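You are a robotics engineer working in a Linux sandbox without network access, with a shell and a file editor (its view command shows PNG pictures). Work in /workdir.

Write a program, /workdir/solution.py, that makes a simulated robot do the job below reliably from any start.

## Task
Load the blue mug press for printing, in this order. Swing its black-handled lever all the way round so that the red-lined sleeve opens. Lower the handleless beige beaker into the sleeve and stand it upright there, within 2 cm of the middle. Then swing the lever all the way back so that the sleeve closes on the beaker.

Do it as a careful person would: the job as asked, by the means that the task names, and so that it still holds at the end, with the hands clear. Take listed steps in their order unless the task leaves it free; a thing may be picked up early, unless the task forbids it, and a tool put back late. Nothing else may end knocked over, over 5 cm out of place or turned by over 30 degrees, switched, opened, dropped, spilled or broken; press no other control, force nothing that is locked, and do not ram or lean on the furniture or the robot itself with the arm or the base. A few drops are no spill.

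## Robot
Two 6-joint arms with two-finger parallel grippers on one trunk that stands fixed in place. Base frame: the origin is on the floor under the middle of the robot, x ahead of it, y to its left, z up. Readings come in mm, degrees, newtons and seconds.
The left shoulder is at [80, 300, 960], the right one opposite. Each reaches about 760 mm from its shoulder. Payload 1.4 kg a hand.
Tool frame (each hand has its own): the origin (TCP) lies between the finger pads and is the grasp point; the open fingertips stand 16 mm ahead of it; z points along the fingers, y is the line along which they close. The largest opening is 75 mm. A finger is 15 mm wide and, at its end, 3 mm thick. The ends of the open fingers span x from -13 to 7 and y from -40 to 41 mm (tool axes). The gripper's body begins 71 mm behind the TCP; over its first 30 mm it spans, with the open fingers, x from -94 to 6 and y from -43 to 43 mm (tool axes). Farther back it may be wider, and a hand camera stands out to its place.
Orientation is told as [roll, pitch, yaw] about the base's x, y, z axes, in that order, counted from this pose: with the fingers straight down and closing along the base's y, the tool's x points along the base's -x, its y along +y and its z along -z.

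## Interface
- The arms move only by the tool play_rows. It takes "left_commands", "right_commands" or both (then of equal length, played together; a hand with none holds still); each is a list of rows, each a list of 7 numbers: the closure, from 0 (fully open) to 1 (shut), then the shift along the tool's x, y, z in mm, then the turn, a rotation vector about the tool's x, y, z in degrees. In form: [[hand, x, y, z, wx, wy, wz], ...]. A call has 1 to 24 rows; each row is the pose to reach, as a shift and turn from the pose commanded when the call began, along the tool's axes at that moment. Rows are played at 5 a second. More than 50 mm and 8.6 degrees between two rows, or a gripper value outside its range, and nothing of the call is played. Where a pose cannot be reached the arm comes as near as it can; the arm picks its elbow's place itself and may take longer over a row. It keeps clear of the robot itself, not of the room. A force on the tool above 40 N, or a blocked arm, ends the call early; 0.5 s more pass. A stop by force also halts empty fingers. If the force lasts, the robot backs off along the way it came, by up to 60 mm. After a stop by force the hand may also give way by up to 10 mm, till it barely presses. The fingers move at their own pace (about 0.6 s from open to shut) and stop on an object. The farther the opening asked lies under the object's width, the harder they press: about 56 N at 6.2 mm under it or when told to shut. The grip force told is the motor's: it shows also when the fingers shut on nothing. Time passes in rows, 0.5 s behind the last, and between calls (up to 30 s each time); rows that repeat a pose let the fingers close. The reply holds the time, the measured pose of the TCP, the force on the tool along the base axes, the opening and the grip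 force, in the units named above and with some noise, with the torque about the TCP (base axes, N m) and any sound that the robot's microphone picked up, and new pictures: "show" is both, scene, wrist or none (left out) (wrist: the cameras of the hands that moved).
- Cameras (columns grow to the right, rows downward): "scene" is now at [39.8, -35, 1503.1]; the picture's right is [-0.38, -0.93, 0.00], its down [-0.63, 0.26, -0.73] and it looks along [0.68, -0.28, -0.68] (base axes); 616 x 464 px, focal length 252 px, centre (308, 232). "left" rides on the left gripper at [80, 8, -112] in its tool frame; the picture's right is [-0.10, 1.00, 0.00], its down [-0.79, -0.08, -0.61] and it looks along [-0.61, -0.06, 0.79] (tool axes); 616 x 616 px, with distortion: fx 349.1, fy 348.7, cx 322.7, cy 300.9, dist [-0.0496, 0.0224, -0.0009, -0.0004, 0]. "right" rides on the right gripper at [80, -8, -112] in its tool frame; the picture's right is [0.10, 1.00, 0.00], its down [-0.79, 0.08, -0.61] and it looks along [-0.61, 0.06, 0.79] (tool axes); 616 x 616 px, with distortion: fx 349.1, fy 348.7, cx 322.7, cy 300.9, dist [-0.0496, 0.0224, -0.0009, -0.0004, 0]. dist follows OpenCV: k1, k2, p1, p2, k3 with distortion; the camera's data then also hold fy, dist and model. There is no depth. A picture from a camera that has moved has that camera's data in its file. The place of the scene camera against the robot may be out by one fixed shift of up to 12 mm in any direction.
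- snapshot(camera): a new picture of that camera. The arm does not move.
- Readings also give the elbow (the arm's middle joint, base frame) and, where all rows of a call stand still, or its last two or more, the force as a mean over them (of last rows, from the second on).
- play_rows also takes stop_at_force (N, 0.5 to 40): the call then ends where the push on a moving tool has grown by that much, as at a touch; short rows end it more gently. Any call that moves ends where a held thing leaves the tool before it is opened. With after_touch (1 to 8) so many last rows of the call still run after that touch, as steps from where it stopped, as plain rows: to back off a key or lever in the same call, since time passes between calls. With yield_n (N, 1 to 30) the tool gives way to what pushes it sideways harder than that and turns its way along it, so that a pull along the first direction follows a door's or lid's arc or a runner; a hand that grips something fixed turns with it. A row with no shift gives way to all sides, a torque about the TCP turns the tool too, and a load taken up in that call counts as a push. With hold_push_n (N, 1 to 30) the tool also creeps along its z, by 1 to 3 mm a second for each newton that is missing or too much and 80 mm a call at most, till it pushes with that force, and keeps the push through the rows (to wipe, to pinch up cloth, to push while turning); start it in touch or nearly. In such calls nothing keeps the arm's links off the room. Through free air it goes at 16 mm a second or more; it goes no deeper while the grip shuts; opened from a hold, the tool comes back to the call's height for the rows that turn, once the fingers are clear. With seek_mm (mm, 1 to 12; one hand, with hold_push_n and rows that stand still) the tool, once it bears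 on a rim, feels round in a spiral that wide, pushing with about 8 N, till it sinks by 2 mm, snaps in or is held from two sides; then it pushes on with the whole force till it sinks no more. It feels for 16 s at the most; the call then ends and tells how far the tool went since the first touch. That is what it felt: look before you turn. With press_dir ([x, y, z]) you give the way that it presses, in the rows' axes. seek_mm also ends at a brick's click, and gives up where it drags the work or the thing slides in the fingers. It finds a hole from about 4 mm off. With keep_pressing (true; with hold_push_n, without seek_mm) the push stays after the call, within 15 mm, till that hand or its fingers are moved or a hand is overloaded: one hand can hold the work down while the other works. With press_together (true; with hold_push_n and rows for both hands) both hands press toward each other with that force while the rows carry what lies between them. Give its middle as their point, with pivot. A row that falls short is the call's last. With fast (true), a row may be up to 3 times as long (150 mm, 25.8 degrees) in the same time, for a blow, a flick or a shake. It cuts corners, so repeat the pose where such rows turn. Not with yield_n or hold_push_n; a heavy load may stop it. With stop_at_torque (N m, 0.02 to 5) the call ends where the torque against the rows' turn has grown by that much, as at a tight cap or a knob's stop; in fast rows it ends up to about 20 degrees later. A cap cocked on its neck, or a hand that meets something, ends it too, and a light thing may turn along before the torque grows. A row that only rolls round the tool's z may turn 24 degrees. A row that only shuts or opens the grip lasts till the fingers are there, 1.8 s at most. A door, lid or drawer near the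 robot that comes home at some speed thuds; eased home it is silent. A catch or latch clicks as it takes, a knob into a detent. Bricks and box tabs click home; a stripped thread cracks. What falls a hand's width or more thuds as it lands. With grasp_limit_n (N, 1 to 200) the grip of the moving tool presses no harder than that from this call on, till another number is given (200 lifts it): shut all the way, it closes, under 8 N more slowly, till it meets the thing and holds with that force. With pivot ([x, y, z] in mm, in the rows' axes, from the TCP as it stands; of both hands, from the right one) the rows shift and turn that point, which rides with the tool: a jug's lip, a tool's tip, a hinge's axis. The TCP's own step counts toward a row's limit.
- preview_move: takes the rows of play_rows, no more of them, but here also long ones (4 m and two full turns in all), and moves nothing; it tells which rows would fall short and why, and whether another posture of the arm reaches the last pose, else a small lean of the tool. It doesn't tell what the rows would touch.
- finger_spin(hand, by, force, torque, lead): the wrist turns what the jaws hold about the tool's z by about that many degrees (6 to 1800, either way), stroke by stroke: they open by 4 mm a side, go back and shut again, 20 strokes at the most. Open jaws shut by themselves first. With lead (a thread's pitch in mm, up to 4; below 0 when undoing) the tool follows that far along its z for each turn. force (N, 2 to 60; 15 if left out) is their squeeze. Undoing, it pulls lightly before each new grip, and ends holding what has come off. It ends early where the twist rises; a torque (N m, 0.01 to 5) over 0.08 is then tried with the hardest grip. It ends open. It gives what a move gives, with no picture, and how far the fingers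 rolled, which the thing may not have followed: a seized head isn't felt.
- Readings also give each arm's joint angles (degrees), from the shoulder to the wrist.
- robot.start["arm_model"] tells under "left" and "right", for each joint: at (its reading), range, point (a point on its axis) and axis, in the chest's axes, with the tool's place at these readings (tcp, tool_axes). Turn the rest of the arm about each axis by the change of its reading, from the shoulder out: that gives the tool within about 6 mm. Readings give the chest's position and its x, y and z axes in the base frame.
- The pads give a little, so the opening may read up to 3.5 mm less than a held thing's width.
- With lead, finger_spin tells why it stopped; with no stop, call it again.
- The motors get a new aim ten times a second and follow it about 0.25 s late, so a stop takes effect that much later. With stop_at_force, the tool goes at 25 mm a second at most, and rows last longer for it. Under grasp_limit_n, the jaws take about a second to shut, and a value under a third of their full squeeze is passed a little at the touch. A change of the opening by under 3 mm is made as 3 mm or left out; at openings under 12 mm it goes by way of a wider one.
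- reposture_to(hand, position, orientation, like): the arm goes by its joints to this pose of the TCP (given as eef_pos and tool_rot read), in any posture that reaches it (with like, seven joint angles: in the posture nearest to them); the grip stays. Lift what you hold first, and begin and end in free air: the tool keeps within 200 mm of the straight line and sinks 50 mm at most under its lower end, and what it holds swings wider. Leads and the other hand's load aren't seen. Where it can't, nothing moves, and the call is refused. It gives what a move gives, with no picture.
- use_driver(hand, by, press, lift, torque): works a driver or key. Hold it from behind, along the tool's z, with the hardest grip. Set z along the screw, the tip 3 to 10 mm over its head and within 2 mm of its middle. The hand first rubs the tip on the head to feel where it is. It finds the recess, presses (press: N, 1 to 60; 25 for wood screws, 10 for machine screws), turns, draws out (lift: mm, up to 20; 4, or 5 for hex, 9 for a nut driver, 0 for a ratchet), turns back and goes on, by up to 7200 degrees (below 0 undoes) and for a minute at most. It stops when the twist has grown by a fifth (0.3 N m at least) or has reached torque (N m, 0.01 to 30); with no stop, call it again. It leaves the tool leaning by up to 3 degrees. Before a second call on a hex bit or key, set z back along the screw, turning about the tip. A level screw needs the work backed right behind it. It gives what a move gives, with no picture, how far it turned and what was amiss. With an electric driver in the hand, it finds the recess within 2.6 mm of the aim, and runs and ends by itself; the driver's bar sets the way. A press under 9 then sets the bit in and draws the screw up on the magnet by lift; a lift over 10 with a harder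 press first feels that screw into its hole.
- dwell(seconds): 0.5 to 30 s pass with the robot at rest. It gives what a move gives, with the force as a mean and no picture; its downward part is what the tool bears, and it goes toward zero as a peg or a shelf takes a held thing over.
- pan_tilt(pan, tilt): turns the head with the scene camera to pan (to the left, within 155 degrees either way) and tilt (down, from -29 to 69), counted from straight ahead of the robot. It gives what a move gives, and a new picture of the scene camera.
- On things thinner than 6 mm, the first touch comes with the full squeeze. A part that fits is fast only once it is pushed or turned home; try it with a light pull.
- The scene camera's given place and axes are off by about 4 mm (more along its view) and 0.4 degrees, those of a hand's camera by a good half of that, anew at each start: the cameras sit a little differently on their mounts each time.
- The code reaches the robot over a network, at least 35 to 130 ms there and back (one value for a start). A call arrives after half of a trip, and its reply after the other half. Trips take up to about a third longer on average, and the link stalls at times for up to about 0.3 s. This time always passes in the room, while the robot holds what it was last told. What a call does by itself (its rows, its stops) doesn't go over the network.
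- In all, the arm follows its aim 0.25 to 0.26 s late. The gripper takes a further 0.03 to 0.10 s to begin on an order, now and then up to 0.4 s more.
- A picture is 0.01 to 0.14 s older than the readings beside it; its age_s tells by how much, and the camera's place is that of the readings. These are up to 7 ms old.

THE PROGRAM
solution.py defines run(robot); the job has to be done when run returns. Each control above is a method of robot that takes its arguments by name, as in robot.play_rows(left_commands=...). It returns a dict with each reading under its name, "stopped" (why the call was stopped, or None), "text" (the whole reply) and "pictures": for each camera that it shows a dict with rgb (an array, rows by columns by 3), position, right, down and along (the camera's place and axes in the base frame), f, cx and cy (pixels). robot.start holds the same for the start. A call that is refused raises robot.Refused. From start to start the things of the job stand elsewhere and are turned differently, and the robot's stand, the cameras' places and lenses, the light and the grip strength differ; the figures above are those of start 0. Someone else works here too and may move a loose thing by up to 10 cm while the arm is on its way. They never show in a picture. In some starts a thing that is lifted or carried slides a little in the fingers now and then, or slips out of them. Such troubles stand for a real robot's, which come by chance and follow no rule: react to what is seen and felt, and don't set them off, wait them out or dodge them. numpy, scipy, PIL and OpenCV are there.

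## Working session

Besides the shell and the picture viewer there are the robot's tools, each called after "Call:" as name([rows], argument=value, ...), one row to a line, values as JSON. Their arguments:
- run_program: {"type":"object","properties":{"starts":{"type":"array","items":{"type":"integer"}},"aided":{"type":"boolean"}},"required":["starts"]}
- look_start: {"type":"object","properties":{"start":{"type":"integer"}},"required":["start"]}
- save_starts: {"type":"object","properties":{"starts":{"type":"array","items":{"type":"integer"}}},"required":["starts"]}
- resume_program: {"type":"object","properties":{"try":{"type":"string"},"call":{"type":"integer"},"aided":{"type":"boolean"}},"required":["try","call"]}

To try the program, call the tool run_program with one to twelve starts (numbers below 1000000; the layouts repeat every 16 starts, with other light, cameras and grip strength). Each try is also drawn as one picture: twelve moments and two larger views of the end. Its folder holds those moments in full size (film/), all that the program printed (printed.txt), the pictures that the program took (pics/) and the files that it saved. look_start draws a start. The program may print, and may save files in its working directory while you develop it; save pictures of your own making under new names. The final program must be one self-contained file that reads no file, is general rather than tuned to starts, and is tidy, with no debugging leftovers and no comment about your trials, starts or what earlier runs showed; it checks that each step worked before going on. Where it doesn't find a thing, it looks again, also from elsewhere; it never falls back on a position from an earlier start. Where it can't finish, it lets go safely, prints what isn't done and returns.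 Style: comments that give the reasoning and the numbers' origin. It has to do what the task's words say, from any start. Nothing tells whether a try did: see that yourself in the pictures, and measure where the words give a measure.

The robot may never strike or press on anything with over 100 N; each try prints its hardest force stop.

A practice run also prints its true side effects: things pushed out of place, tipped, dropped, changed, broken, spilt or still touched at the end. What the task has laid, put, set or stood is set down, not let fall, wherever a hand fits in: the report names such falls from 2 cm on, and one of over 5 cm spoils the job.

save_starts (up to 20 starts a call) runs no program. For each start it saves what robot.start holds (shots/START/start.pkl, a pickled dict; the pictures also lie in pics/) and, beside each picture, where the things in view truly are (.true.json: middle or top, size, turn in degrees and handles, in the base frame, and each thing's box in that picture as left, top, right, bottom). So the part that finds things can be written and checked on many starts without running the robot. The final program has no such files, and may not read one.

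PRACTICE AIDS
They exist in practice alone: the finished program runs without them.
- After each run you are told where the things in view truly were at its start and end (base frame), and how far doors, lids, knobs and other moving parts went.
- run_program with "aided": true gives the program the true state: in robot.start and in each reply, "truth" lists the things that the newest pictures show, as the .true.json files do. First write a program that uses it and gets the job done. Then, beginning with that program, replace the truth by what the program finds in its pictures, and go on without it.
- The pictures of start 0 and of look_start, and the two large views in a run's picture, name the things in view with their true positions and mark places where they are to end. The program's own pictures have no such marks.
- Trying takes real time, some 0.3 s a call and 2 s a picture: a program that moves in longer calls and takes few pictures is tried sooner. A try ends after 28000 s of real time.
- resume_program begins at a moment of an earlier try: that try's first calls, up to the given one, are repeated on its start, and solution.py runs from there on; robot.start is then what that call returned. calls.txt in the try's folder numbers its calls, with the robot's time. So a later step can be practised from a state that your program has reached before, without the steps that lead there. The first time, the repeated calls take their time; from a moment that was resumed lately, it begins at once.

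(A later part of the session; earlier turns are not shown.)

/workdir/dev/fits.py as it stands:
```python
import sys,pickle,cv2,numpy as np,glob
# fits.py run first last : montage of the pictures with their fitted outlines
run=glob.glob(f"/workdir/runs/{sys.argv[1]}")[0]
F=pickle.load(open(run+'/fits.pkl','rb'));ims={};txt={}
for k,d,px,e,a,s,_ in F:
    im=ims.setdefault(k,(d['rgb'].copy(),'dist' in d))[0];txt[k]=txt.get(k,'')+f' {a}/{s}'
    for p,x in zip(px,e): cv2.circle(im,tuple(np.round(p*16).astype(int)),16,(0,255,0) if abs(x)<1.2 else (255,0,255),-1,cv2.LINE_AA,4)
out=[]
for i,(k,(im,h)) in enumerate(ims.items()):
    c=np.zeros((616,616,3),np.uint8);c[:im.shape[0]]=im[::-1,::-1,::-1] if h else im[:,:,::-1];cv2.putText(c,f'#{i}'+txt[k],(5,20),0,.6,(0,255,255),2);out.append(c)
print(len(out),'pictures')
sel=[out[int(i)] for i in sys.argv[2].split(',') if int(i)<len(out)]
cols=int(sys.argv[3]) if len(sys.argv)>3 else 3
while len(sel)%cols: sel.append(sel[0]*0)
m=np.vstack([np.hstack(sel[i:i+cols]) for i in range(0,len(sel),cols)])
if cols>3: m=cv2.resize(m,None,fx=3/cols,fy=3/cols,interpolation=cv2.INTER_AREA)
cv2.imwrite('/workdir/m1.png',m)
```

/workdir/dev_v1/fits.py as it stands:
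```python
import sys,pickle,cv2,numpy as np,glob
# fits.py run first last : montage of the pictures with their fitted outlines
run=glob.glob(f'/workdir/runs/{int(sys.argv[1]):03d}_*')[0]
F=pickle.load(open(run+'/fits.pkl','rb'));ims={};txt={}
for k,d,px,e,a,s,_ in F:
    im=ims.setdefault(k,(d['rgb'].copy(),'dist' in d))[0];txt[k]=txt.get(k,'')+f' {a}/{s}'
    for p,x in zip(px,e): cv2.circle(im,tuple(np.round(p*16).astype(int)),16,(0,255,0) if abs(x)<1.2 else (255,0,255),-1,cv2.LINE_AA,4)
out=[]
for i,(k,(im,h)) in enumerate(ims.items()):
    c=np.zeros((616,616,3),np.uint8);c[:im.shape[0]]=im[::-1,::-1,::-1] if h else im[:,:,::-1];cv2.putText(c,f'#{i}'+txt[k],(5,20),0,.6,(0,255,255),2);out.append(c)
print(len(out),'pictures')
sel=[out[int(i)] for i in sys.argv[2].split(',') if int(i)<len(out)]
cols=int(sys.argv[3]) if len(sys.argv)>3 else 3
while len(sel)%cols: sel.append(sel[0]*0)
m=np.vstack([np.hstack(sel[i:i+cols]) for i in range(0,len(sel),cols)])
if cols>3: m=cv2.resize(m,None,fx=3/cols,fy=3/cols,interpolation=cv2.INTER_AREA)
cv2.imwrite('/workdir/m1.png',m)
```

Call:
run_program(starts=[1,4,8,9,10,11,12,13,14,15], aided=true)

```text
start 1: the program ran to its end; ended at 122 s after 76 calls; force stops 0; side effects: none; picture: runs/009_start1/film.png
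truly, at the start (base frame, mm): mug press clamp middle [528.0, -42.0, 974.0], turned to 58.0 degrees (shut 0.0, open 58.0); bisque beaker middle [560.0, -301.0, 933.0], turned 76.0 degrees; mug press cradle top [598.0, -50.0, 904.0], turned -90.0 degrees; hardboard place mat middle [513.0, 230.0, 886.0], turned -87.0 degrees; hardboard place mat middle [513.0, 230.0, 882.0], turned -90.0 degrees; heat press heat dial middle [599.0, 415.0, 922.0], turned to 0.0 degrees (shut 0.0, open 180.0); screen bench fourth unit top drawer middle [617.0, 357.0, 741.0], slid to 0.0 (shut 0.0, open 380.0); mug with transfer middle [668.0, -297.0, 927.0], turned -90.0 degrees; transfer card middle [678.0, 230.0, 883.0], turned -93.0 degrees; transfer card middle [678.0, 230.0, 881.0], turned -90.0 degrees; heat press power switch middle [631.0, 430.0, 1015.0], turned to -24.0 degrees (shut -24.0, open 24.0); mug press jaw middle [573.0, -46.0, 949.0], turned to -0.0 degrees (shut 0.0, open 14.0); screen bench fourth unit second drawer middle [617.0, 357.0, 595.0], slid to 0.0 (shut 0.0, open 380.0); mug press middle [633.0, -50.0, 960.0], turned -90.0 degrees; heat press middle [698.0, 575.0, 947.0], turned -90.0 degrees; screen bench fifth unit door middle [449.0, -212.0, 466.0], turned to 0.0 degrees (shut 0.0, open 95.0)
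truly, at the end (base frame, mm): mug press clamp middle [528.0, -42.0, 974.0], turned to 57.9 degrees (shut 0.0, open 58.0); bisque beaker middle [606.0, -49.0, 959.0], turned 92.0 degrees; mug press cradle top [598.0, -50.0, 904.0], turned -90.0 degrees; hardboard place mat middle [513.0, 230.0, 886.0], turned -87.0 degrees; hardboard place mat middle [513.0, 230.0, 882.0], turned -90.0 degrees; heat press heat dial middle [599.0, 415.0, 922.0], turned to 0.0 degrees (shut 0.0, open 180.0); mug with transfer middle [668.0, -297.0, 927.0], turned -90.0 degrees; transfer card middle [678.0, 230.0, 883.0], turned -93.0 degrees; mug press jaw middle [571.0, -46.0, 949.0], turned to 2.1 degrees (shut 0.0, open 14.0); transfer card middle [678.0, 230.0, 881.0], turned -90.0 degrees; heat press hot plate middle [683.0, 620.0, 1117.0], slid to -0.0 (shut 0.0, open 14.0); heat press middle [698.0, 575.0, 947.0], turned -90.0 degrees
truly, parts that move: mug press clamp turns from 0 (shut) to 58 (open) degrees: 58 at the start, -0 to 58 on the way, 57.9 at the end; heat press heat dial turns from 0 (shut) to 180 (open) degrees: 0 at the start, 0 to 0 on the way, 0 at the end; screen bench fourth unit top drawer slides from 0 (shut) to 380 (open) mm: 0 at the start, 0 to 0 on the way, 0 at the end; heat press power switch turns from -24 (shut) to 24 (open) degrees: -24 at the start, -24 to -24 on the way, -24 at the end; mug press jaw turns from 0 (shut) to 14 (open) degrees: -0 at the start, -0 to 2.2 on the way, 2.1 at the end; screen bench fourth unit second drawer slides from 0 (shut) to 380 (open) mm: 0 at the start, 0 to 0 on the way, 0 at the end; screen bench fifth unit door turns from 0 (shut) to 95 (open) degrees: 0 at the start, 0 to 0 on the way, 0 at the end; heat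 press hot plate slides from 0 (shut) to 14 (open) mm: -0 at the start, -0 to -0 on the way, -0 at the end
PLAN right [ 1.  0. 24.] 56
Done

start 4: the program ran to its end; ended at 145 s after 97 calls; force stops 0; side effects: none; picture: runs/009_start4/film.png
truly, at the start (base frame, mm): mug press clamp middle [528.0, 58.0, 974.0], turned to 58.0 degrees (shut 0.0, open 58.0); bisque beaker middle [532.0, -163.0, 933.0], turned -40.0 degrees; mug press cradle top [598.0, 50.0, 904.0], turned -90.0 degrees; hardboard place mat middle [513.0, 330.0, 886.0], turned -87.0 degrees; hardboard place mat middle [513.0, 330.0, 882.0], turned -90.0 degrees; transfer card middle [678.0, 330.0, 883.0], turned -93.0 degrees; mug with transfer middle [668.0, -197.0, 927.0], turned -90.0 degrees; screen bench fourth unit top drawer middle [617.0, 457.0, 741.0], slid to 0.0 (shut 0.0, open 380.0); mug press jaw middle [573.0, 54.0, 949.0], turned to -0.0 degrees (shut 0.0, open 14.0); mug press middle [633.0, 50.0, 960.0], turned -90.0 degrees; screen bench fourth unit second drawer middle [617.0, 457.0, 595.0], slid to 0.0 (shut 0.0, open 380.0)
truly, at the end (base frame, mm): mug press clamp middle [528.0, 58.0, 974.0], turned to 57.9 degrees (shut 0.0, open 58.0); bisque beaker middle [606.0, 51.0, 958.0], turned -7.0 degrees; hardboard place mat middle [513.0, 330.0, 886.0], turned -87.0 degrees; hardboard place mat middle [513.0, 330.0, 882.0], turned -90.0 degrees; heat press heat dial middle [599.0, 515.0, 922.0], turned to 0.0 degrees (shut 0.0, open 180.0); heat press power switch middle [631.0, 530.0, 1015.0], turned to -24.0 degrees (shut -24.0, open 24.0); transfer card middle [678.0, 330.0, 883.0], turned -93.0 degrees; transfer card middle [678.0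, 330.0, 881.0], turned -90.0 degrees; mug press jaw middle [570.0, 54.0, 949.0], turned to 2.4 degrees (shut 0.0, open 14.0); mug with transfer middle [668.0, -197.0, 927.0], turned -90.0 degrees
truly, parts that move: mug press clamp turns from 0 (shut) to 58 (open) degrees: 58 at the start, -0 to 58 on the way, 57.9 at the end; screen bench fourth unit top drawer slides from 0 (shut) to 380 (open) mm: 0 at the start, 0 to 0 on the way, 0 at the end; mug press jaw turns from 0 (shut) to 14 (open) degrees: -0 at the start, -0 to 2.5 on the way, 2.4 at the end; screen bench fourth unit second drawer slides from 0 (shut) to 380 (open) mm: 0 at the start, 0 to 0 on the way, 0 at the end; heat press heat dial turns from 0 (shut) to 180 (open) degrees: 0 at the start, 0 to 0 on the way, 0 at the end; heat press power switch turns from -24 (shut) to 24 (open) degrees: -24 at the start, -24 to -24 on the way, -24 at the end; mug press power switch turns from -24 (shut) to 24 (open) degrees: -24 at the start, -24 to -24 on the way, -24 at the end
PLAN left [ 1.  0. 24.] 60
PLAN left [ 1.  0. 24.] 60
Done

start 8: the program ran to its end; ended at 118 s after 76 calls; force stops 0; side effects: none; picture: runs/009_start8/film.png
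truly, at the start (base frame, mm): mug press clamp middle [528.0, -42.0, 974.0], turned to 58.0 degrees (shut 0.0, open 58.0); bisque beaker middle [511.0, -326.0, 933.0], turned 55.0 degrees; mug press cradle top [598.0, -50.0, 904.0], turned -90.0 degrees; hardboard place mat middle [513.0, 230.0, 886.0], turned -87.0 degrees; hardboard place mat middle [513.0, 230.0, 882.0], turned -90.0 degrees; heat press heat dial middle [599.0, 415.0, 922.0], turned to 0.0 degrees (shut 0.0, open 180.0); screen bench fourth unit top drawer middle [617.0, 357.0, 741.0], slid to 0.0 (shut 0.0, open 380.0); transfer card middle [678.0, 230.0, 883.0], turned -93.0 degrees; transfer card middle [678.0, 230.0, 881.0], turned -90.0 degrees; heat press power switch middle [631.0, 430.0, 1015.0], turned to -24.0 degrees (shut -24.0, open 24.0); mug with transfer middle [668.0, -297.0, 927.0], turned -90.0 degrees; screen bench fourth unit second drawer middle [617.0, 357.0, 595.0], slid to 0.0 (shut 0.0, open 380.0); mug press jaw middle [573.0, -46.0, 949.0], turned to -0.0 degrees (shut 0.0, open 14.0); heat press middle [698.0, 575.0, 947.0], turned -90.0 degrees
truly, at the end (base frame, mm): mug press clamp middle [528.0, -42.0, 974.0], turned to 57.9 degrees (shut 0.0, open 58.0); bisque beaker middle [605.0, -47.0, 958.0], turned 74.0 degrees; mug press cradle top [598.0, -50.0, 904.0], turned -90.0 degrees; hardboard place mat middle [513.0, 230.0, 886.0], turned -87.0 degrees; hardboard place mat middle [513.0, 230.0, 882.0], turned -90.0 degrees; heat press heat dial middle [599.0, 415.0, 922.0], turned to 0.0 degrees (shut 0.0, open 180.0); mug with transfer middle [668.0, -297.0, 927.0], turned -90.0 degrees; mug press jaw middle [570.0, -46.0, 949.0], turned to 2.8 degrees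 (shut 0.0, open 14.0); transfer card middle [678.0, 230.0, 883.0], turned -93.0 degrees; transfer card middle [678.0, 230.0, 881.0], turned -90.0 degrees; heat press hot plate middle [683.0, 620.0, 1117.0], slid to -0.0 (shut 0.0, open 14.0)
truly, parts that move: mug press clamp turns from 0 (shut) to 58 (open) degrees: 58 at the start, -0 to 58 on the way, 57.9 at the end; heat press heat dial turns from 0 (shut) to 180 (open) degrees: 0 at the start, 0 to 0 on the way, 0 at the end; screen bench fourth unit top drawer slides from 0 (shut) to 380 (open) mm: 0 at the start, 0 to 0 on the way, 0 at the end; heat press power switch turns from -24 (shut) to 24 (open) degrees: -24 at the start, -24 to -24 on the way, -24 at the end; screen bench fourth unit second drawer slides from 0 (shut) to 380 (open) mm: 0 at the start, 0 to 0 on the way, 0 at the end; mug press jaw turns from 0 (shut) to 14 (open) degrees: -0 at the start, -0 to 2.9 on the way, 2.8 at the end; heat press hot plate slides from 0 (shut) to 14 (open) mm: -0 at the start, -0 to -0 on the way, -0 at the end; mug press power switch turns from -24 (shut) to 24 (open) degrees: -24 at the start, -24 to -24 on the way, -24 at the end
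PLAN right [ 1.  0. 24.] 56
Done

start 9: the program ran to its end; ended at 115 s after 80 calls; force stops 0; side effects: none; picture: runs/009_start9/film.png
truly, at the start (base frame, mm): mug press clamp middle [528.0, 8.0, 974.0], turned to 58.0 degrees (shut 0.0, open 58.0); bisque beaker middle [500.0, -188.0, 933.0], turned 48.0 degrees; hardboard place mat middle [513.0, 280.0, 886.0], turned -87.0 degrees; hardboard place mat middle [513.0, 280.0, 882.0], turned -90.0 degrees; heat press heat dial middle [599.0, 465.0, 922.0], turned to 0.0 degrees (shut 0.0, open 180.0); transfer card middle [678.0, 280.0, 883.0], turned -93.0 degrees; transfer card middle [678.0, 280.0, 881.0], turned -90.0 degrees; mug with transfer middle [668.0, -247.0, 927.0], turned -90.0 degrees; screen bench fourth unit top drawer middle [617.0, 407.0, 741.0], slid to 0.0 (shut 0.0, open 380.0); heat press power switch middle [631.0, 480.0, 1015.0], turned to -24.0 degrees (shut -24.0, open 24.0); mug press jaw middle [573.0, 4.0, 949.0], turned to -0.0 degrees (shut 0.0, open 14.0); screen bench fourth unit second drawer middle [617.0, 407.0, 595.0], slid to 0.0 (shut 0.0, open 380.0); mug press middle [633.0, 0.0, 960.0], turned -90.0 degrees; heat press middle [698.0, 625.0, 947.0], turned -90.0 degrees; screen bench fifth unit door middle [449.0, -162.0, 466.0], turned to 0.0 degrees (shut 0.0, open 95.0)
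truly, at the end (base frame, mm): mug press clamp middle [528.0, 8.0, 974.0], turned to 57.9 degrees (shut 0.0, open 58.0); bisque beaker middle [606.0, 3.0, 958.0], turned 47.0 degrees; mug press cradle top [598.0, 0.0, 904.0], turned -90.0 degrees; hardboard place mat middle [513.0, 280.0, 886.0], turned -87.0 degrees; hardboard place mat middle [513.0, 280.0, 882.0], turned -90.0 degrees; heat press heat dial middle [599.0, 465.0, 922.0], turned to 0.0 degrees (shut 0.0, open 180.0); mug with transfer middle [668.0, -247.0, 927.0], turned -90.0 degrees; transfer card middle [678.0, 280.0, 883.0], turned -93.0 degrees; transfer card middle [678.0, 280.0, 881.0], turned -90.0 degrees
truly, parts that move: mug press clamp turns from 0 (shut) to 58 (open) degrees: 58 at the start, -0 to 58 on the way, 57.9 at the end; heat press heat dial turns from 0 (shut) to 180 (open) degrees: 0 at the start, 0 to 0 on the way, 0 at the end; screen bench fourth unit top drawer slides from 0 (shut) to 380 (open) mm: 0 at the start, 0 to 0 on the way, 0 at the end; heat press power switch turns from -24 (shut) to 24 (open) degrees: -24 at the start, -24 to -24 on the way, -24 at the end; mug press jaw turns from 0 (shut) to 14 (open) degrees: -0 at the start, -0 to 2.2 on the way, 2 at the end; screen bench fourth unit second drawer slides from 0 (shut) to 380 (open) mm: 0 at the start, 0 to 0 on the way, 0 at the end; screen bench fifth unit door turns from 0 (shut) to 95 (open) degrees: 0 at the start, 0 to 0 on the way, 0 at the end; mug press power switch turns from -24 (shut) to 24 (open) degrees: -24 at the start, -24 to -24 on the way, -24 at the end
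PLAN right [ 1.  0. 24.] 58
Done

start 10: the program ran to its end; ended at 118 s after 79 calls; force stops 0; side effects: none; picture: runs/009_start10/film.png
truly, at the start (base frame, mm): mug press clamp middle [528.0, 8.0, 974.0], turned to 58.0 degrees (shut 0.0, open 58.0); bisque beaker middle [468.0, -271.0, 933.0], turned 32.0 degrees; mug press cradle top [598.0, 0.0, 904.0], turned -90.0 degrees; hardboard place mat middle [513.0, 280.0, 886.0], turned -87.0 degrees; hardboard place mat middle [513.0, 280.0, 882.0], turned -90.0 degrees; heat press heat dial middle [599.0, 465.0, 922.0], turned to 0.0 degrees (shut 0.0, open 180.0); transfer card middle [678.0, 280.0, 883.0], turned -93.0 degrees; transfer card middle [678.0, 280.0, 881.0], turned -90.0 degrees; screen bench fourth unit top drawer middle [617.0, 407.0, 741.0], slid to 0.0 (shut 0.0, open 380.0); mug press jaw middle [573.0, 4.0, 949.0], turned to -0.0 degrees (shut 0.0, open 14.0); mug with transfer middle [668.0, -247.0, 927.0], turned -90.0 degrees; screen bench fourth unit second drawer middle [617.0, 407.0, 595.0], slid to 0.0 (shut 0.0, open 380.0); mug press middle [633.0, 0.0, 960.0], turned -90.0 degrees; heat press middle [698.0, 625.0, 947.0], turned -90.0 degrees
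truly, at the end (base frame, mm): mug press clamp middle [528.0, 8.0, 974.0], turned to 57.9 degrees (shut 0.0, open 58.0); bisque beaker middle [605.0, 2.0, 959.0], turned 44.0 degrees; mug press cradle top [598.0, 0.0, 904.0], turned -90.0 degrees; hardboard place mat middle [513.0, 280.0, 886.0], turned -87.0 degrees; hardboard place mat middle [513.0, 280.0, 882.0], turned -90.0 degrees; heat press power switch middle [631.0, 480.0, 1015.0], turned to -24.0 degrees (shut -24.0, open 24.0); heat press heat dial middle [599.0, 465.0, 922.0], turned to 0.0 degrees (shut 0.0, open 180.0); mug with transfer middle [668.0, -247.0, 927.0], turned -90.0 degrees; transfer card middle [678.0, 280.0, 883.0], turned -93.0 degrees; transfer card middle [678.0, 280.0, 881.0], turned -90.0 degrees
truly, parts that move: mug press clamp turns from 0 (shut) to 58 (open) degrees: 58 at the start, -0 to 58 on the way, 57.9 at the end; heat press heat dial turns from 0 (shut) to 180 (open) degrees: 0 at the start, 0 to 0 on the way, 0 at the end; screen bench fourth unit top drawer slides from 0 (shut) to 380 (open) mm: 0 at the start, 0 to 0 on the way, 0 at the end; mug press jaw turns from 0 (shut) to 14 (open) degrees: -0 at the start, -0 to 1.7 on the way, 1.6 at the end; screen bench fourth unit second drawer slides from 0 (shut) to 380 (open) mm: 0 at the start, 0 to 0 on the way, 0 at the end; heat press power switch turns from -24 (shut) to 24 (open) degrees: -24 at the start, -24 to -24 on the way, -24 at the end; mug press power switch turns from -24 (shut) to 24 (open) degrees: -24 at the start, -24 to -24 on the way, -24 at the end
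PLAN right [ 1.  0. 24.] 60
Done

start 11: the program ran to its end; ended at 21 s after 15 calls; force stops 0; side effects: none; picture: runs/009_start11/film.png
truly, at the start (base frame, mm): mug press clamp middle [578.0, 158.0, 974.0], turned to 58.0 degrees (shut 0.0, open 58.0); bisque beaker middle [607.0, -72.0, 933.0], turned 170.0 degrees; mug press cradle top [648.0, 150.0, 904.0], turned -90.0 degrees; hardboard place mat middle [563.0, 430.0, 886.0], turned -87.0 degrees; hardboard place mat middle [563.0, 430.0, 882.0], turned -90.0 degrees; mug press jaw middle [623.0, 154.0, 949.0], turned to -0.0 degrees (shut 0.0, open 14.0); transfer card middle [728.0, 430.0, 883.0], turned -93.0 degrees; transfer card middle [728.0, 430.0, 881.0], turned -90.0 degrees; mug press middle [683.0, 150.0, 960.0], turned -90.0 degrees; mug with transfer middle [718.0, -97.0, 927.0], turned -90.0 degrees; screen bench fourth unit top drawer middle [667.0, 557.0, 741.0], slid to 0.0 (shut 0.0, open 380.0)
truly, at the end (base frame, mm): mug press clamp middle [578.0, 158.0, 974.0], turned to 58.0 degrees (shut 0.0, open 58.0); bisque beaker middle [607.0, -72.0, 933.0], turned 170.0 degrees; mug press jaw middle [623.0, 154.0, 949.0], turned to -0.0 degrees (shut 0.0, open 14.0); mug press middle [683.0, 150.0, 960.0], turned -90.0 degrees; mug press power switch middle [756.0, 90.0, 1055.0], turned to -24.0 degrees (shut -24.0, open 24.0); hardboard place mat middle [563.0, 430.0, 886.0], turned -87.0 degrees; hardboard place mat middle [563.0, 430.0, 882.0], turned -90.0 degrees; transfer card middle [728.0, 430.0, 883.0], turned -93.0 degrees; transfer card middle [728.0, 430.0, 881.0], turned -90.0 degrees; mug with transfer middle [718.0, -97.0, 927.0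], turned -90.0 degrees
truly, parts that move: mug press clamp turns from 0 (shut) to 58 (open) degrees: 58 at the start, 58 to 58 on the way, 58 at the end; mug press jaw turns from 0 (shut) to 14 (open) degrees: -0 at the start, -0 to -0 on the way, -0 at the end; screen bench fourth unit top drawer slides from 0 (shut) to 380 (open) mm: 0 at the start, 0 to 0 on the way, 0 at the end; mug press power switch turns from -24 (shut) to 24 (open) degrees: -24 at the start, -24 to -24 on the way, -24 at the end
Not done: the left hand's camera doesn't find the press

start 12: the program ran to its end; ended at 148 s after 103 calls; force stops 0; side effects: none; picture: runs/009_start12/film.png
truly, at the start (base frame, mm): mug press clamp middle [578.0, 158.0, 974.0], turned to 58.0 degrees (shut 0.0, open 58.0); bisque beaker middle [589.0, -104.0, 933.0], turned 90.0 degrees; mug press cradle top [648.0, 150.0, 904.0], turned -90.0 degrees; hardboard place mat middle [563.0, 430.0, 886.0], turned -87.0 degrees; hardboard place mat middle [563.0, 430.0, 882.0], turned -90.0 degrees; mug press jaw middle [623.0, 154.0, 949.0], turned to -0.0 degrees (shut 0.0, open 14.0); transfer card middle [728.0, 430.0, 883.0], turned -93.0 degrees; transfer card middle [728.0, 430.0, 881.0], turned -90.0 degrees; mug press middle [683.0, 150.0, 960.0], turned -90.0 degrees; mug with transfer middle [718.0, -97.0, 927.0], turned -90.0 degrees; screen bench fourth unit top drawer middle [667.0, 557.0, 741.0], slid to 0.0 (shut 0.0, open 380.0)
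truly, at the end (base frame, mm): mug press clamp middle [578.0, 158.0, 974.0], turned to 57.9 degrees (shut 0.0, open 58.0); bisque beaker middle [657.0, 153.0, 958.0], turned 117.0 degrees; hardboard place mat middle [563.0, 430.0, 886.0], turned -87.0 degrees; hardboard place mat middle [563.0, 430.0, 882.0], turned -90.0 degrees; mug press jaw middle [621.0, 154.0, 949.0], turned to 2.2 degrees (shut 0.0, open 14.0); heat press heat dial middle [649.0, 615.0, 922.0], turned to 0.0 degrees (shut 0.0, open 180.0)
truly, parts that move: mug press clamp turns from 0 (shut) to 58 (open) degrees: 58 at the start, -0 to 58 on the way, 57.9 at the end; mug press jaw turns from 0 (shut) to 14 (open) degrees: -0 at the start, -0 to 2.3 on the way, 2.2 at the end; screen bench fourth unit top drawer slides from 0 (shut) to 380 (open) mm: 0 at the start, 0 to 0 on the way, 0 at the end; mug press power switch turns from -24 (shut) to 24 (open) degrees: -24 at the start, -24 to -24 on the way, -24 at the end; heat press heat dial turns from 0 (shut) to 180 (open) degrees: 0 at the start, 0 to 0 on the way, 0 at the end
PLAN left [ 1.  0. 24.] 60
PLAN left [ 1.  0. 24.] 60
PLAN left [ 1.  0. 24.] 60
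Done

start 13: the program ran to its end; ended at 126 s after 84 calls; force stops 0; side effects: none; picture: runs/009_start13/film.png
truly, at the start (base frame, mm): mug press clamp middle [528.0, 8.0, 974.0], turned to 58.0 degrees (shut 0.0, open 58.0); bisque beaker middle [484.0, -250.0, 933.0], turned -116.0 degrees; mug press cradle top [598.0, 0.0, 904.0], turned -90.0 degrees; hardboard place mat middle [513.0, 280.0, 886.0], turned -87.0 degrees; hardboard place mat middle [513.0, 280.0, 882.0], turned -90.0 degrees; heat press heat dial middle [599.0, 465.0, 922.0], turned to 0.0 degrees (shut 0.0, open 180.0); transfer card middle [678.0, 280.0, 883.0], turned -93.0 degrees; transfer card middle [678.0, 280.0, 881.0], turned -90.0 degrees; screen bench fourth unit top drawer middle [617.0, 407.0, 741.0], slid to 0.0 (shut 0.0, open 380.0); mug press jaw middle [573.0, 4.0, 949.0], turned to -0.0 degrees (shut 0.0, open 14.0); mug with transfer middle [668.0, -247.0, 927.0], turned -90.0 degrees; screen bench fourth unit second drawer middle [617.0, 407.0, 595.0], slid to 0.0 (shut 0.0, open 380.0); mug press middle [633.0, 0.0, 960.0], turned -90.0 degrees; heat press middle [698.0, 625.0, 947.0], turned -90.0 degrees
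truly, at the end (base frame, mm): mug press clamp middle [528.0, 8.0, 974.0], turned to 57.9 degrees (shut 0.0, open 58.0); bisque beaker middle [605.0, 2.0, 958.0], turned -109.0 degrees; mug press cradle top [598.0, 0.0, 904.0], turned -90.0 degrees; hardboard place mat middle [513.0, 280.0, 886.0], turned -87.0 degrees; hardboard place mat middle [513.0, 280.0, 882.0], turned -90.0 degrees; heat press heat dial middle [599.0, 465.0, 922.0], turned to 0.0 degrees (shut 0.0, open 180.0); mug with transfer middle [668.0, -247.0, 927.0], turned -90.0 degrees; transfer card middle [678.0, 280.0, 883.0], turned -93.0 degrees; transfer card middle [678.0, 280.0, 881.0], turned -90.0 degrees
truly, parts that move: mug press clamp turns from 0 (shut) to 58 (open) degrees: 58 at the start, -0 to 58 on the way, 57.9 at the end; heat press heat dial turns from 0 (shut) to 180 (open) degrees: 0 at the start, 0 to 0 on the way, 0 at the end; screen bench fourth unit top drawer slides from 0 (shut) to 380 (open) mm: 0 at the start, 0 to 0 on the way, 0 at the end; mug press jaw turns from 0 (shut) to 14 (open) degrees: -0 at the start, -0 to 2.8 on the way, 2.7 at the end; screen bench fourth unit second drawer slides from 0 (shut) to 380 (open) mm: 0 at the start, 0 to 0 on the way, 0 at the end; mug press power switch turns from -24 (shut) to 24 (open) degrees: -24 at the start, -24 to -24 on the way, -24 at the end; heat press power switch turns from -24 (shut) to 24 (open) degrees: -24 at the start, -24 to -24 on the way, -24 at the end
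PLAN right [ 1.  0. 24.] 58
Done

start 14: the program ran to its end; ended at 117 s after 80 calls; force stops 0; side effects: none; picture: runs/009_start14/film.png
truly, at the start (base frame, mm): mug press clamp middle [578.0, 158.0, 974.0], turned to 58.0 degrees (shut 0.0, open 58.0); bisque beaker middle [550.0, -124.0, 933.0], turned -97.0 degrees; hardboard place mat middle [563.0, 430.0, 886.0], turned -87.0 degrees; hardboard place mat middle [563.0, 430.0, 882.0], turned -90.0 degrees; mug press jaw middle [623.0, 154.0, 949.0], turned to -0.0 degrees (shut 0.0, open 14.0); transfer card middle [728.0, 430.0, 883.0], turned -93.0 degrees; transfer card middle [728.0, 430.0, 881.0], turned -90.0 degrees; mug press middle [683.0, 150.0, 960.0], turned -90.0 degrees; mug with transfer middle [718.0, -97.0, 927.0], turned -90.0 degrees; screen bench fourth unit top drawer middle [667.0, 557.0, 741.0], slid to 0.0 (shut 0.0, open 380.0)
truly, at the end (base frame, mm): mug press clamp middle [578.0, 158.0, 974.0], turned to 57.9 degrees (shut 0.0, open 58.0); bisque beaker middle [656.0, 151.0, 958.0], turned -69.0 degrees; hardboard place mat middle [563.0, 430.0, 886.0], turned -87.0 degrees; hardboard place mat middle [563.0, 430.0, 882.0], turned -90.0 degrees; mug press jaw middle [620.0, 154.0, 949.0], turned to 2.4 degrees (shut 0.0, open 14.0)
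truly, parts that move: mug press clamp turns from 0 (shut) to 58 (open) degrees: 58 at the start, -0 to 58 on the way, 57.9 at the end; mug press jaw turns from 0 (shut) to 14 (open) degrees: -0 at the start, -0 to 2.5 on the way, 2.4 at the end; screen bench fourth unit top drawer slides from 0 (shut) to 380 (open) mm: 0 at the start, 0 to 0 on the way, 0 at the end; mug press power switch turns from -24 (shut) to 24 (open) degrees: -24 at the start, -24 to -24 on the way, -24 at the end; heat press heat dial turns from 0 (shut) to 180 (open) degrees: 0 at the start, 0 to 0 on the way, 0 at the end
PLAN left [ 1.  0. 24.] 62
Done

start 15: the program ran to its end; ended at 128 s after 84 calls; force stops 0; side effects: none; picture: runs/009_start15/film.png
truly, at the start (base frame, mm): mug press clamp middle [528.0, -42.0, 974.0], turned to 58.0 degrees (shut 0.0, open 58.0); bisque beaker middle [454.0, -140.0, 933.0], turned -91.0 degrees; hardboard place mat middle [513.0, 230.0, 886.0], turned -87.0 degrees; hardboard place mat middle [513.0, 230.0, 882.0], turned -90.0 degrees; heat press heat dial middle [599.0, 415.0, 922.0], turned to 0.0 degrees (shut 0.0, open 180.0); mug with transfer middle [668.0, -297.0, 927.0], turned -90.0 degrees; screen bench fourth unit top drawer middle [617.0, 357.0, 741.0], slid to 0.0 (shut 0.0, open 380.0); transfer card middle [678.0, 230.0, 883.0], turned -93.0 degrees; transfer card middle [678.0, 230.0, 881.0], turned -90.0 degrees; mug press jaw middle [573.0, -46.0, 949.0], turned to -0.0 degrees (shut 0.0, open 14.0); screen bench fourth unit second drawer middle [617.0, 357.0, 595.0], slid to 0.0 (shut 0.0, open 380.0); mug press middle [633.0, -50.0, 960.0], turned -90.0 degrees; heat press middle [698.0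, 575.0, 947.0], turned -90.0 degrees; screen bench fifth unit door middle [449.0, -212.0, 466.0], turned to 0.0 degrees (shut 0.0, open 95.0)
truly, at the end (base frame, mm): mug press clamp middle [528.0, -42.0, 974.0], turned to 57.9 degrees (shut 0.0, open 58.0); bisque beaker middle [605.0, -47.0, 958.0], turned -103.0 degrees; mug press cradle top [598.0, -50.0, 904.0], turned -90.0 degrees; hardboard place mat middle [513.0, 230.0, 886.0], turned -87.0 degrees; hardboard place mat middle [513.0, 230.0, 882.0], turned -90.0 degrees; heat press heat dial middle [599.0, 415.0, 922.0], turned to 0.0 degrees (shut 0.0, open 180.0); mug with transfer middle [668.0, -297.0, 927.0], turned -90.0 degrees; mug press jaw middle [570.0, -46.0, 949.0], turned to 2.8 degrees (shut 0.0, open 14.0); heat press hot plate middle [683.0, 620.0, 1117.0], slid to -0.0 (shut 0.0, open 14.0); transfer card middle [678.0, 230.0, 883.0], turned -93.0 degrees; transfer card middle [678.0, 230.0, 881.0], turned -90.0 degrees
truly, parts that move: mug press clamp turns from 0 (shut) to 58 (open) degrees: 58 at the start, -0 to 58 on the way, 57.9 at the end; heat press heat dial turns from 0 (shut) to 180 (open) degrees: 0 at the start, 0 to 0 on the way, 0 at the end; screen bench fourth unit top drawer slides from 0 (shut) to 380 (open) mm: 0 at the start, 0 to 0 on the way, 0 at the end; mug press jaw turns from 0 (shut) to 14 (open) degrees: -0 at the start, -0 to 2.9 on the way, 2.8 at the end; screen bench fourth unit second drawer slides from 0 (shut) to 380 (open) mm: 0 at the start, 0 to 0 on the way, 0 at the end; screen bench fifth unit door turns from 0 (shut) to 95 (open) degrees: 0 at the start, 0 to 0 on the way, 0 at the end; heat press hot plate slides from 0 (shut) to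 14 (open) mm: -0 at the start, -0 to -0 on the way, -0 at the end; mug press power switch turns from -24 (shut) to 24 (open) degrees: -24 at the start, -24 to -24 on the way, -24 at the end
PLAN right [ 1.  0. 24.] 56
PLAN right [ 1.  0. 24.] 56
Done
```

```bash
cd /workdir/runs; cut -c1-150 009_start11/log.txt | grep -v " q \[" ; for s in 4 12 15; do echo == $s; sed -n '/beaker at/,/heights/p' 009_start$s/log.txt | grep -v -E "clamp|look| q \[" | cut -c1-110 | head -42; done; cd ..; python3 dev/fits.py 9 0 >/dev/null; sed -i 's/^run=glob.*/run=glob.glob(f"\/workdir\/runs\/{sys.argv[1]}")[0]/' dev/fits.py; python3 dev/fits.py 009_start11 0,1,2,3 2
```

```text
      TRUE mug press clamp [578.0, 158.0, 974.0] None 58.0
      TRUE bisque beaker [607.0, -72.0, 933.0] 0 None
      pink 0.085
      pink 0.004
      pink 0.084
      pink 0.002
press [651.28926243 142.31235323 892.3962134 ] lever -0.13924252016216124 beaker [ -43.10815834 -224.46769743    0.518697  ]
   look left 105/113 err [ -5.9  -5.3   2.7   0.6 -11.3  38.3] new [ -5.9  -5.3   2.7   0.6 -11.3  38.3] sd [ 2.7  2.2  3.6 12.9 14.6 14.7]
lever seen -0.1
      TRUE mug press clamp [578.0, 158.0, 974.0] None 58.0
      TRUE bisque beaker [607.0, -72.0, 933.0] 0 None
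   look left 29/133 err [-7.1 -4.8  0.5  4.5 -7.5 31.6] new [ 1.1  0.9 -0.4 -1.7  8.8 -7.7] sd [0.8 0.8 0.7 5.  3.8 4. ]
   look left 46/132 err [ -5.6  -4.6   3.1   0.4 -12.9  34.8] new [ 0.   0.8  0.  -2.7 -0.9 -1.8] sd [0.4 0.4 0.4 1.7 1.7 1.8]
   look left 41/132 err [ -6.2  -4.6   3.1   0.9 -11.5  35.2] new [-0.2  0.5  0.1 -1.   0.7 -2. ] sd [0.4 0.4 0.4 1.8 1.8 1.9]
   look left 39/114 err [ -5.1  -4.3   3.2  -1.  -12.4  33.8] new [ 0.2  1.3  0.1 -4.8 -0.7 -2. ] sd [0.5 0.5 0.5 2.2 2.1 2.3]
Not done: the left hand's camera doesn't find the press
== 4
beaker at [ -69.4 -215.5    0.7]
PLAN left [ 1.  0. 24.] 60
      pink 0.075
   beaker 100 109 foot [ -67.2 -214.4    5.4] lean 1.3 x [-0.9 -0.8  1.   2.4  5.2]
      TRUE bisque beaker [532.0, -163.0, 933.0] 0 None
      pink 0.076
   beaker 78 82 foot [ -66.  -213.6    4.9] lean 1.5 x [-0.1 -0.1  1.1  0.2  0.3]
      TRUE bisque beaker [532.0, -163.0, 933.0] 0 None
      pink 0.081
   beaker 107 137 foot [ -68.8 -213.2    6.7] lean 2.7 x [-0.7 -0.9 -4.2  1.1  2.7]
      TRUE bisque beaker [530.0, -162.0, 934.0] 2 None
   pinch miss [-1.7 -1.5  0.  -3.4  0.1  7.3]
      TRUE bisque beaker [532.0, -163.0, 933.0] 0 None
      pink 0.079
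      pink 0.084
      pink 0.008
      pink 0.005
beaker at [ -69.5 -215.5    0.7]
PLAN left [ 1.  0. 24.] 60
      pink 0.077
   beaker 96 107 foot [ -68.7 -215.4    3.1] lean 1.3 x [-0.9 -0.7  0.2  1.8  3.3]
      TRUE bisque beaker [532.0, -163.0, 933.0] 0 None
      pink 0.077
   beaker 85 87 foot [ -67.4 -213.9    5. ] lean 1.4 x [ 0.  -0.1  1.5  0.9  2.5]
      TRUE bisque beaker [532.0, -163.0, 933.0] 0 None
      pink 0.08
   beaker 108 134 foot [ -69.3 -214.7    7. ] lean 1.5 x [ 0.1 -0.1 -1.8 -1.3  2.4]
      TRUE bisque beaker [531.0, -163.0, 933.0] 0 None
   pinch miss [-0.3 -0.2  0.  -2.  -0.6  4.9]
      pink 0.083
   beaker 105 128 foot [ -75.6 -212.9   38.9] lean 2.2 x [-1.7  0.5  0.6 -0.8  0.3]
      TRUE bisque beaker [526.0, -160.0, 965.0] 2 None
   hold [ 1.9  0.9  0.  -1.1  1.3  0.5]
      pink 0.07
   beaker 110 128 foot [ -78.5 -159.3  114.2] lean 1.1 x [ 0.1  0.1  0.8 -1.1  0.7]
      TRUE bisque beaker [520.0, -112.0, 1040.0] 2 None
   hold [ 2.1  0.8 -0.  -1.4  1.1  0.5]
      pink 0.086
   beaker 108 127 foot [-10.9  -7.3 127.8] lean 0.9 x [ 0.1  0.4 -0.8 -4.5 -0.8]
      TRUE bisque beaker [590.0, 42.0, 1059.0] 1 None
   hold [ 2.   0.5 -0.1 -1.4  1.2  0.7]
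      pink 0.081
== 12
beaker at [ -60.4 -256.7    0.5]
PLAN left [ 1.  0. 24.] 60
      pink 0.078
   beaker 100 107 foot [ -59.4 -253.3    3.9] lean 1.4 x [-0.9 -0.8 -0.3  4.2  4. ]
      TRUE bisque beaker [589.0, -104.0, 933.0] 0 None
      pink 0.078
   beaker 81 84 foot [ -59.  -251.7    3.7] lean 1.4 x [0.  0.1 1.3 0.7 0.5]
      TRUE bisque beaker [589.0, -104.0, 933.0] 0 None
      pink 0.079
   beaker 122 140 foot [ -60.4 -251.3    6.8] lean 4.2 x [-1.6 -2.3 -5.   2.4  3.2]
      TRUE bisque beaker [586.0, -102.0, 935.0] 3 None
   pinch miss [-2.4 -3.3  0.2 -4.3  1.6  8.3]
      TRUE bisque beaker [589.0, -104.0, 933.0] 0 None
      pink 0.077
      pink 0.011
      pink 0.081
      pink 0.001
beaker at [ -60.4 -257.     0.5]
PLAN left [ 1.  0. 24.] 60
      pink 0.079
   beaker 102 112 foot [ -59.9 -253.6    2.2] lean 1.0 x [-0.7 -0.6  0.   4.   2.2]
      TRUE bisque beaker [589.0, -104.0, 933.0] 0 None
      pink 0.078
   beaker 83 86 foot [ -59.3 -252.2    3.3] lean 1.4 x [-0.3 -0.2  0.9  1.3  2.1]
      TRUE bisque beaker [589.0, -104.0, 933.0] 0 None
      pink 0.078
   beaker 119 137 foot [ -61.2 -252.     5.5] lean 3.1 x [-0.9 -1.4 -3.6  1.1  2.7]
      TRUE bisque beaker [587.0, -103.0, 934.0] 2 None
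   pinch miss [-1.4 -2.   0.1 -3.6  1.1  6.8]
      TRUE bisque beaker [589.0, -104.0, 933.0] 0 None
      pink 0.078
      pink 0.08
      pink 0.011
      pink 0.012
beaker at [ -62.5 -258.1    0.9]
PLAN left [ 1.  0. 24.] 60
      pink 0.079
   beaker 101 111 foot [ -60.4 -254.3    1.9] lean 1.3 x [-0.9 -0.8  1.1  4.9  1.4]
      TRUE bisque beaker [589.0, -104.0, 933.0] 0 None
      pink 0.078
   beaker 83 86 foot [ -59.5 -252.1    3.7] lean 1.4 x [-0.   0.   1.6  1.5  2.3]
      TRUE bisque beaker [589.0, -104.0, 933.0] 0 None
== 15
beaker at [-143.6  -91.1   -0.3]
PLAN right [ 1.  0. 24.] 56
      pink 0.093
   beaker not seen 30 114
      TRUE bisque beaker [454.0, -140.0, 933.0] 0 None
      TRUE bisque beaker [454.0, -140.0, 933.0] 0 None
      pink 0.087
      pink 0.01
      pink 0.013
      pink 0.003
beaker at [-144.4  -90.9    0.2]
PLAN right [ 1.  0. 24.] 56
      pink 0.087
   beaker 108 127 foot [-145.2  -93.5    2.1] lean 1.0 x [ 0.7 -0.9 -3.  -3.8  1.7]
      TRUE bisque beaker [454.0, -140.0, 933.0] 0 None
      pink 0.08
   beaker 108 115 foot [-144.1  -94.3    1.4] lean 0.6 x [ 0.   0.4  0.8 -0.2 -0.5]
      TRUE bisque beaker [454.0, -140.0, 933.0] 0 None
      pink 0.074
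   beaker 115 140 foot [-145.5  -94.5    2. ] lean 0.8 x [ 0.2 -0.1 -2.7 -0.6  0.8]
      TRUE bisque beaker [454.0, -140.0, 933.0] 0 None
   pinch miss [-0.   0.4  0.3 -3.2 -0.7 -0.5]
      pink 0.072
   beaker 126 139 foot [-154.6 -106.9   14.2] lean 3.1 x [-2.1 -3.5 -1.1 -2.8 -1.2]
      TRUE bisque beaker [443.0, -148.0, 944.0] 3 None
   hold [ 3.8  2.9 -0.2  0.5  4.5 -2.1]
      pink 0.073
   beaker 123 139 foot [-141.5  -95.3  127.7] lean 1.2 x [ 0.1  0.4 -2.4 -1.6  1.5]
      TRUE bisque beaker [457.0, -140.0, 1057.0] 1 None
   hold [ 3.9  2.8 -0.4  0.1  4.4 -2. ]
      pink 0.069
   beaker 124 139 foot [ -9.3  -4.4 115.1] lean 0.4 x [ 0.2 -0.3 -0.8  2.2  0.6]
      TRUE bisque beaker [591.0, -52.0, 1048.0] 1 None
   hold [ 3.8  3.  -0.3  0.2  4.4 -2. ]
      pink 0.063
   beaker 126 139 foot [-11.3  -3.2  81.1] lean 0.8 x [ 0.4 -0.4 -2.2  1.6  3.6]
      TRUE bisque beaker [591.0, -52.0, 1009.0] 2 None
   hold [ 3.8  3.  -0.2  0.3  4.5 -2. ]
      pink 0.059
   beaker 125 139 foot [ 1.7  1.7 52.8] lean 0.6 x [-0.  -0.2  0.   1.6 -3. ]
      TRUE bisque beaker [602.0, -47.0, 984.0] 0 None
   hold [ 3.8  3.1 -0.1  0.5  4.5 -2. ]
6 pictures
```

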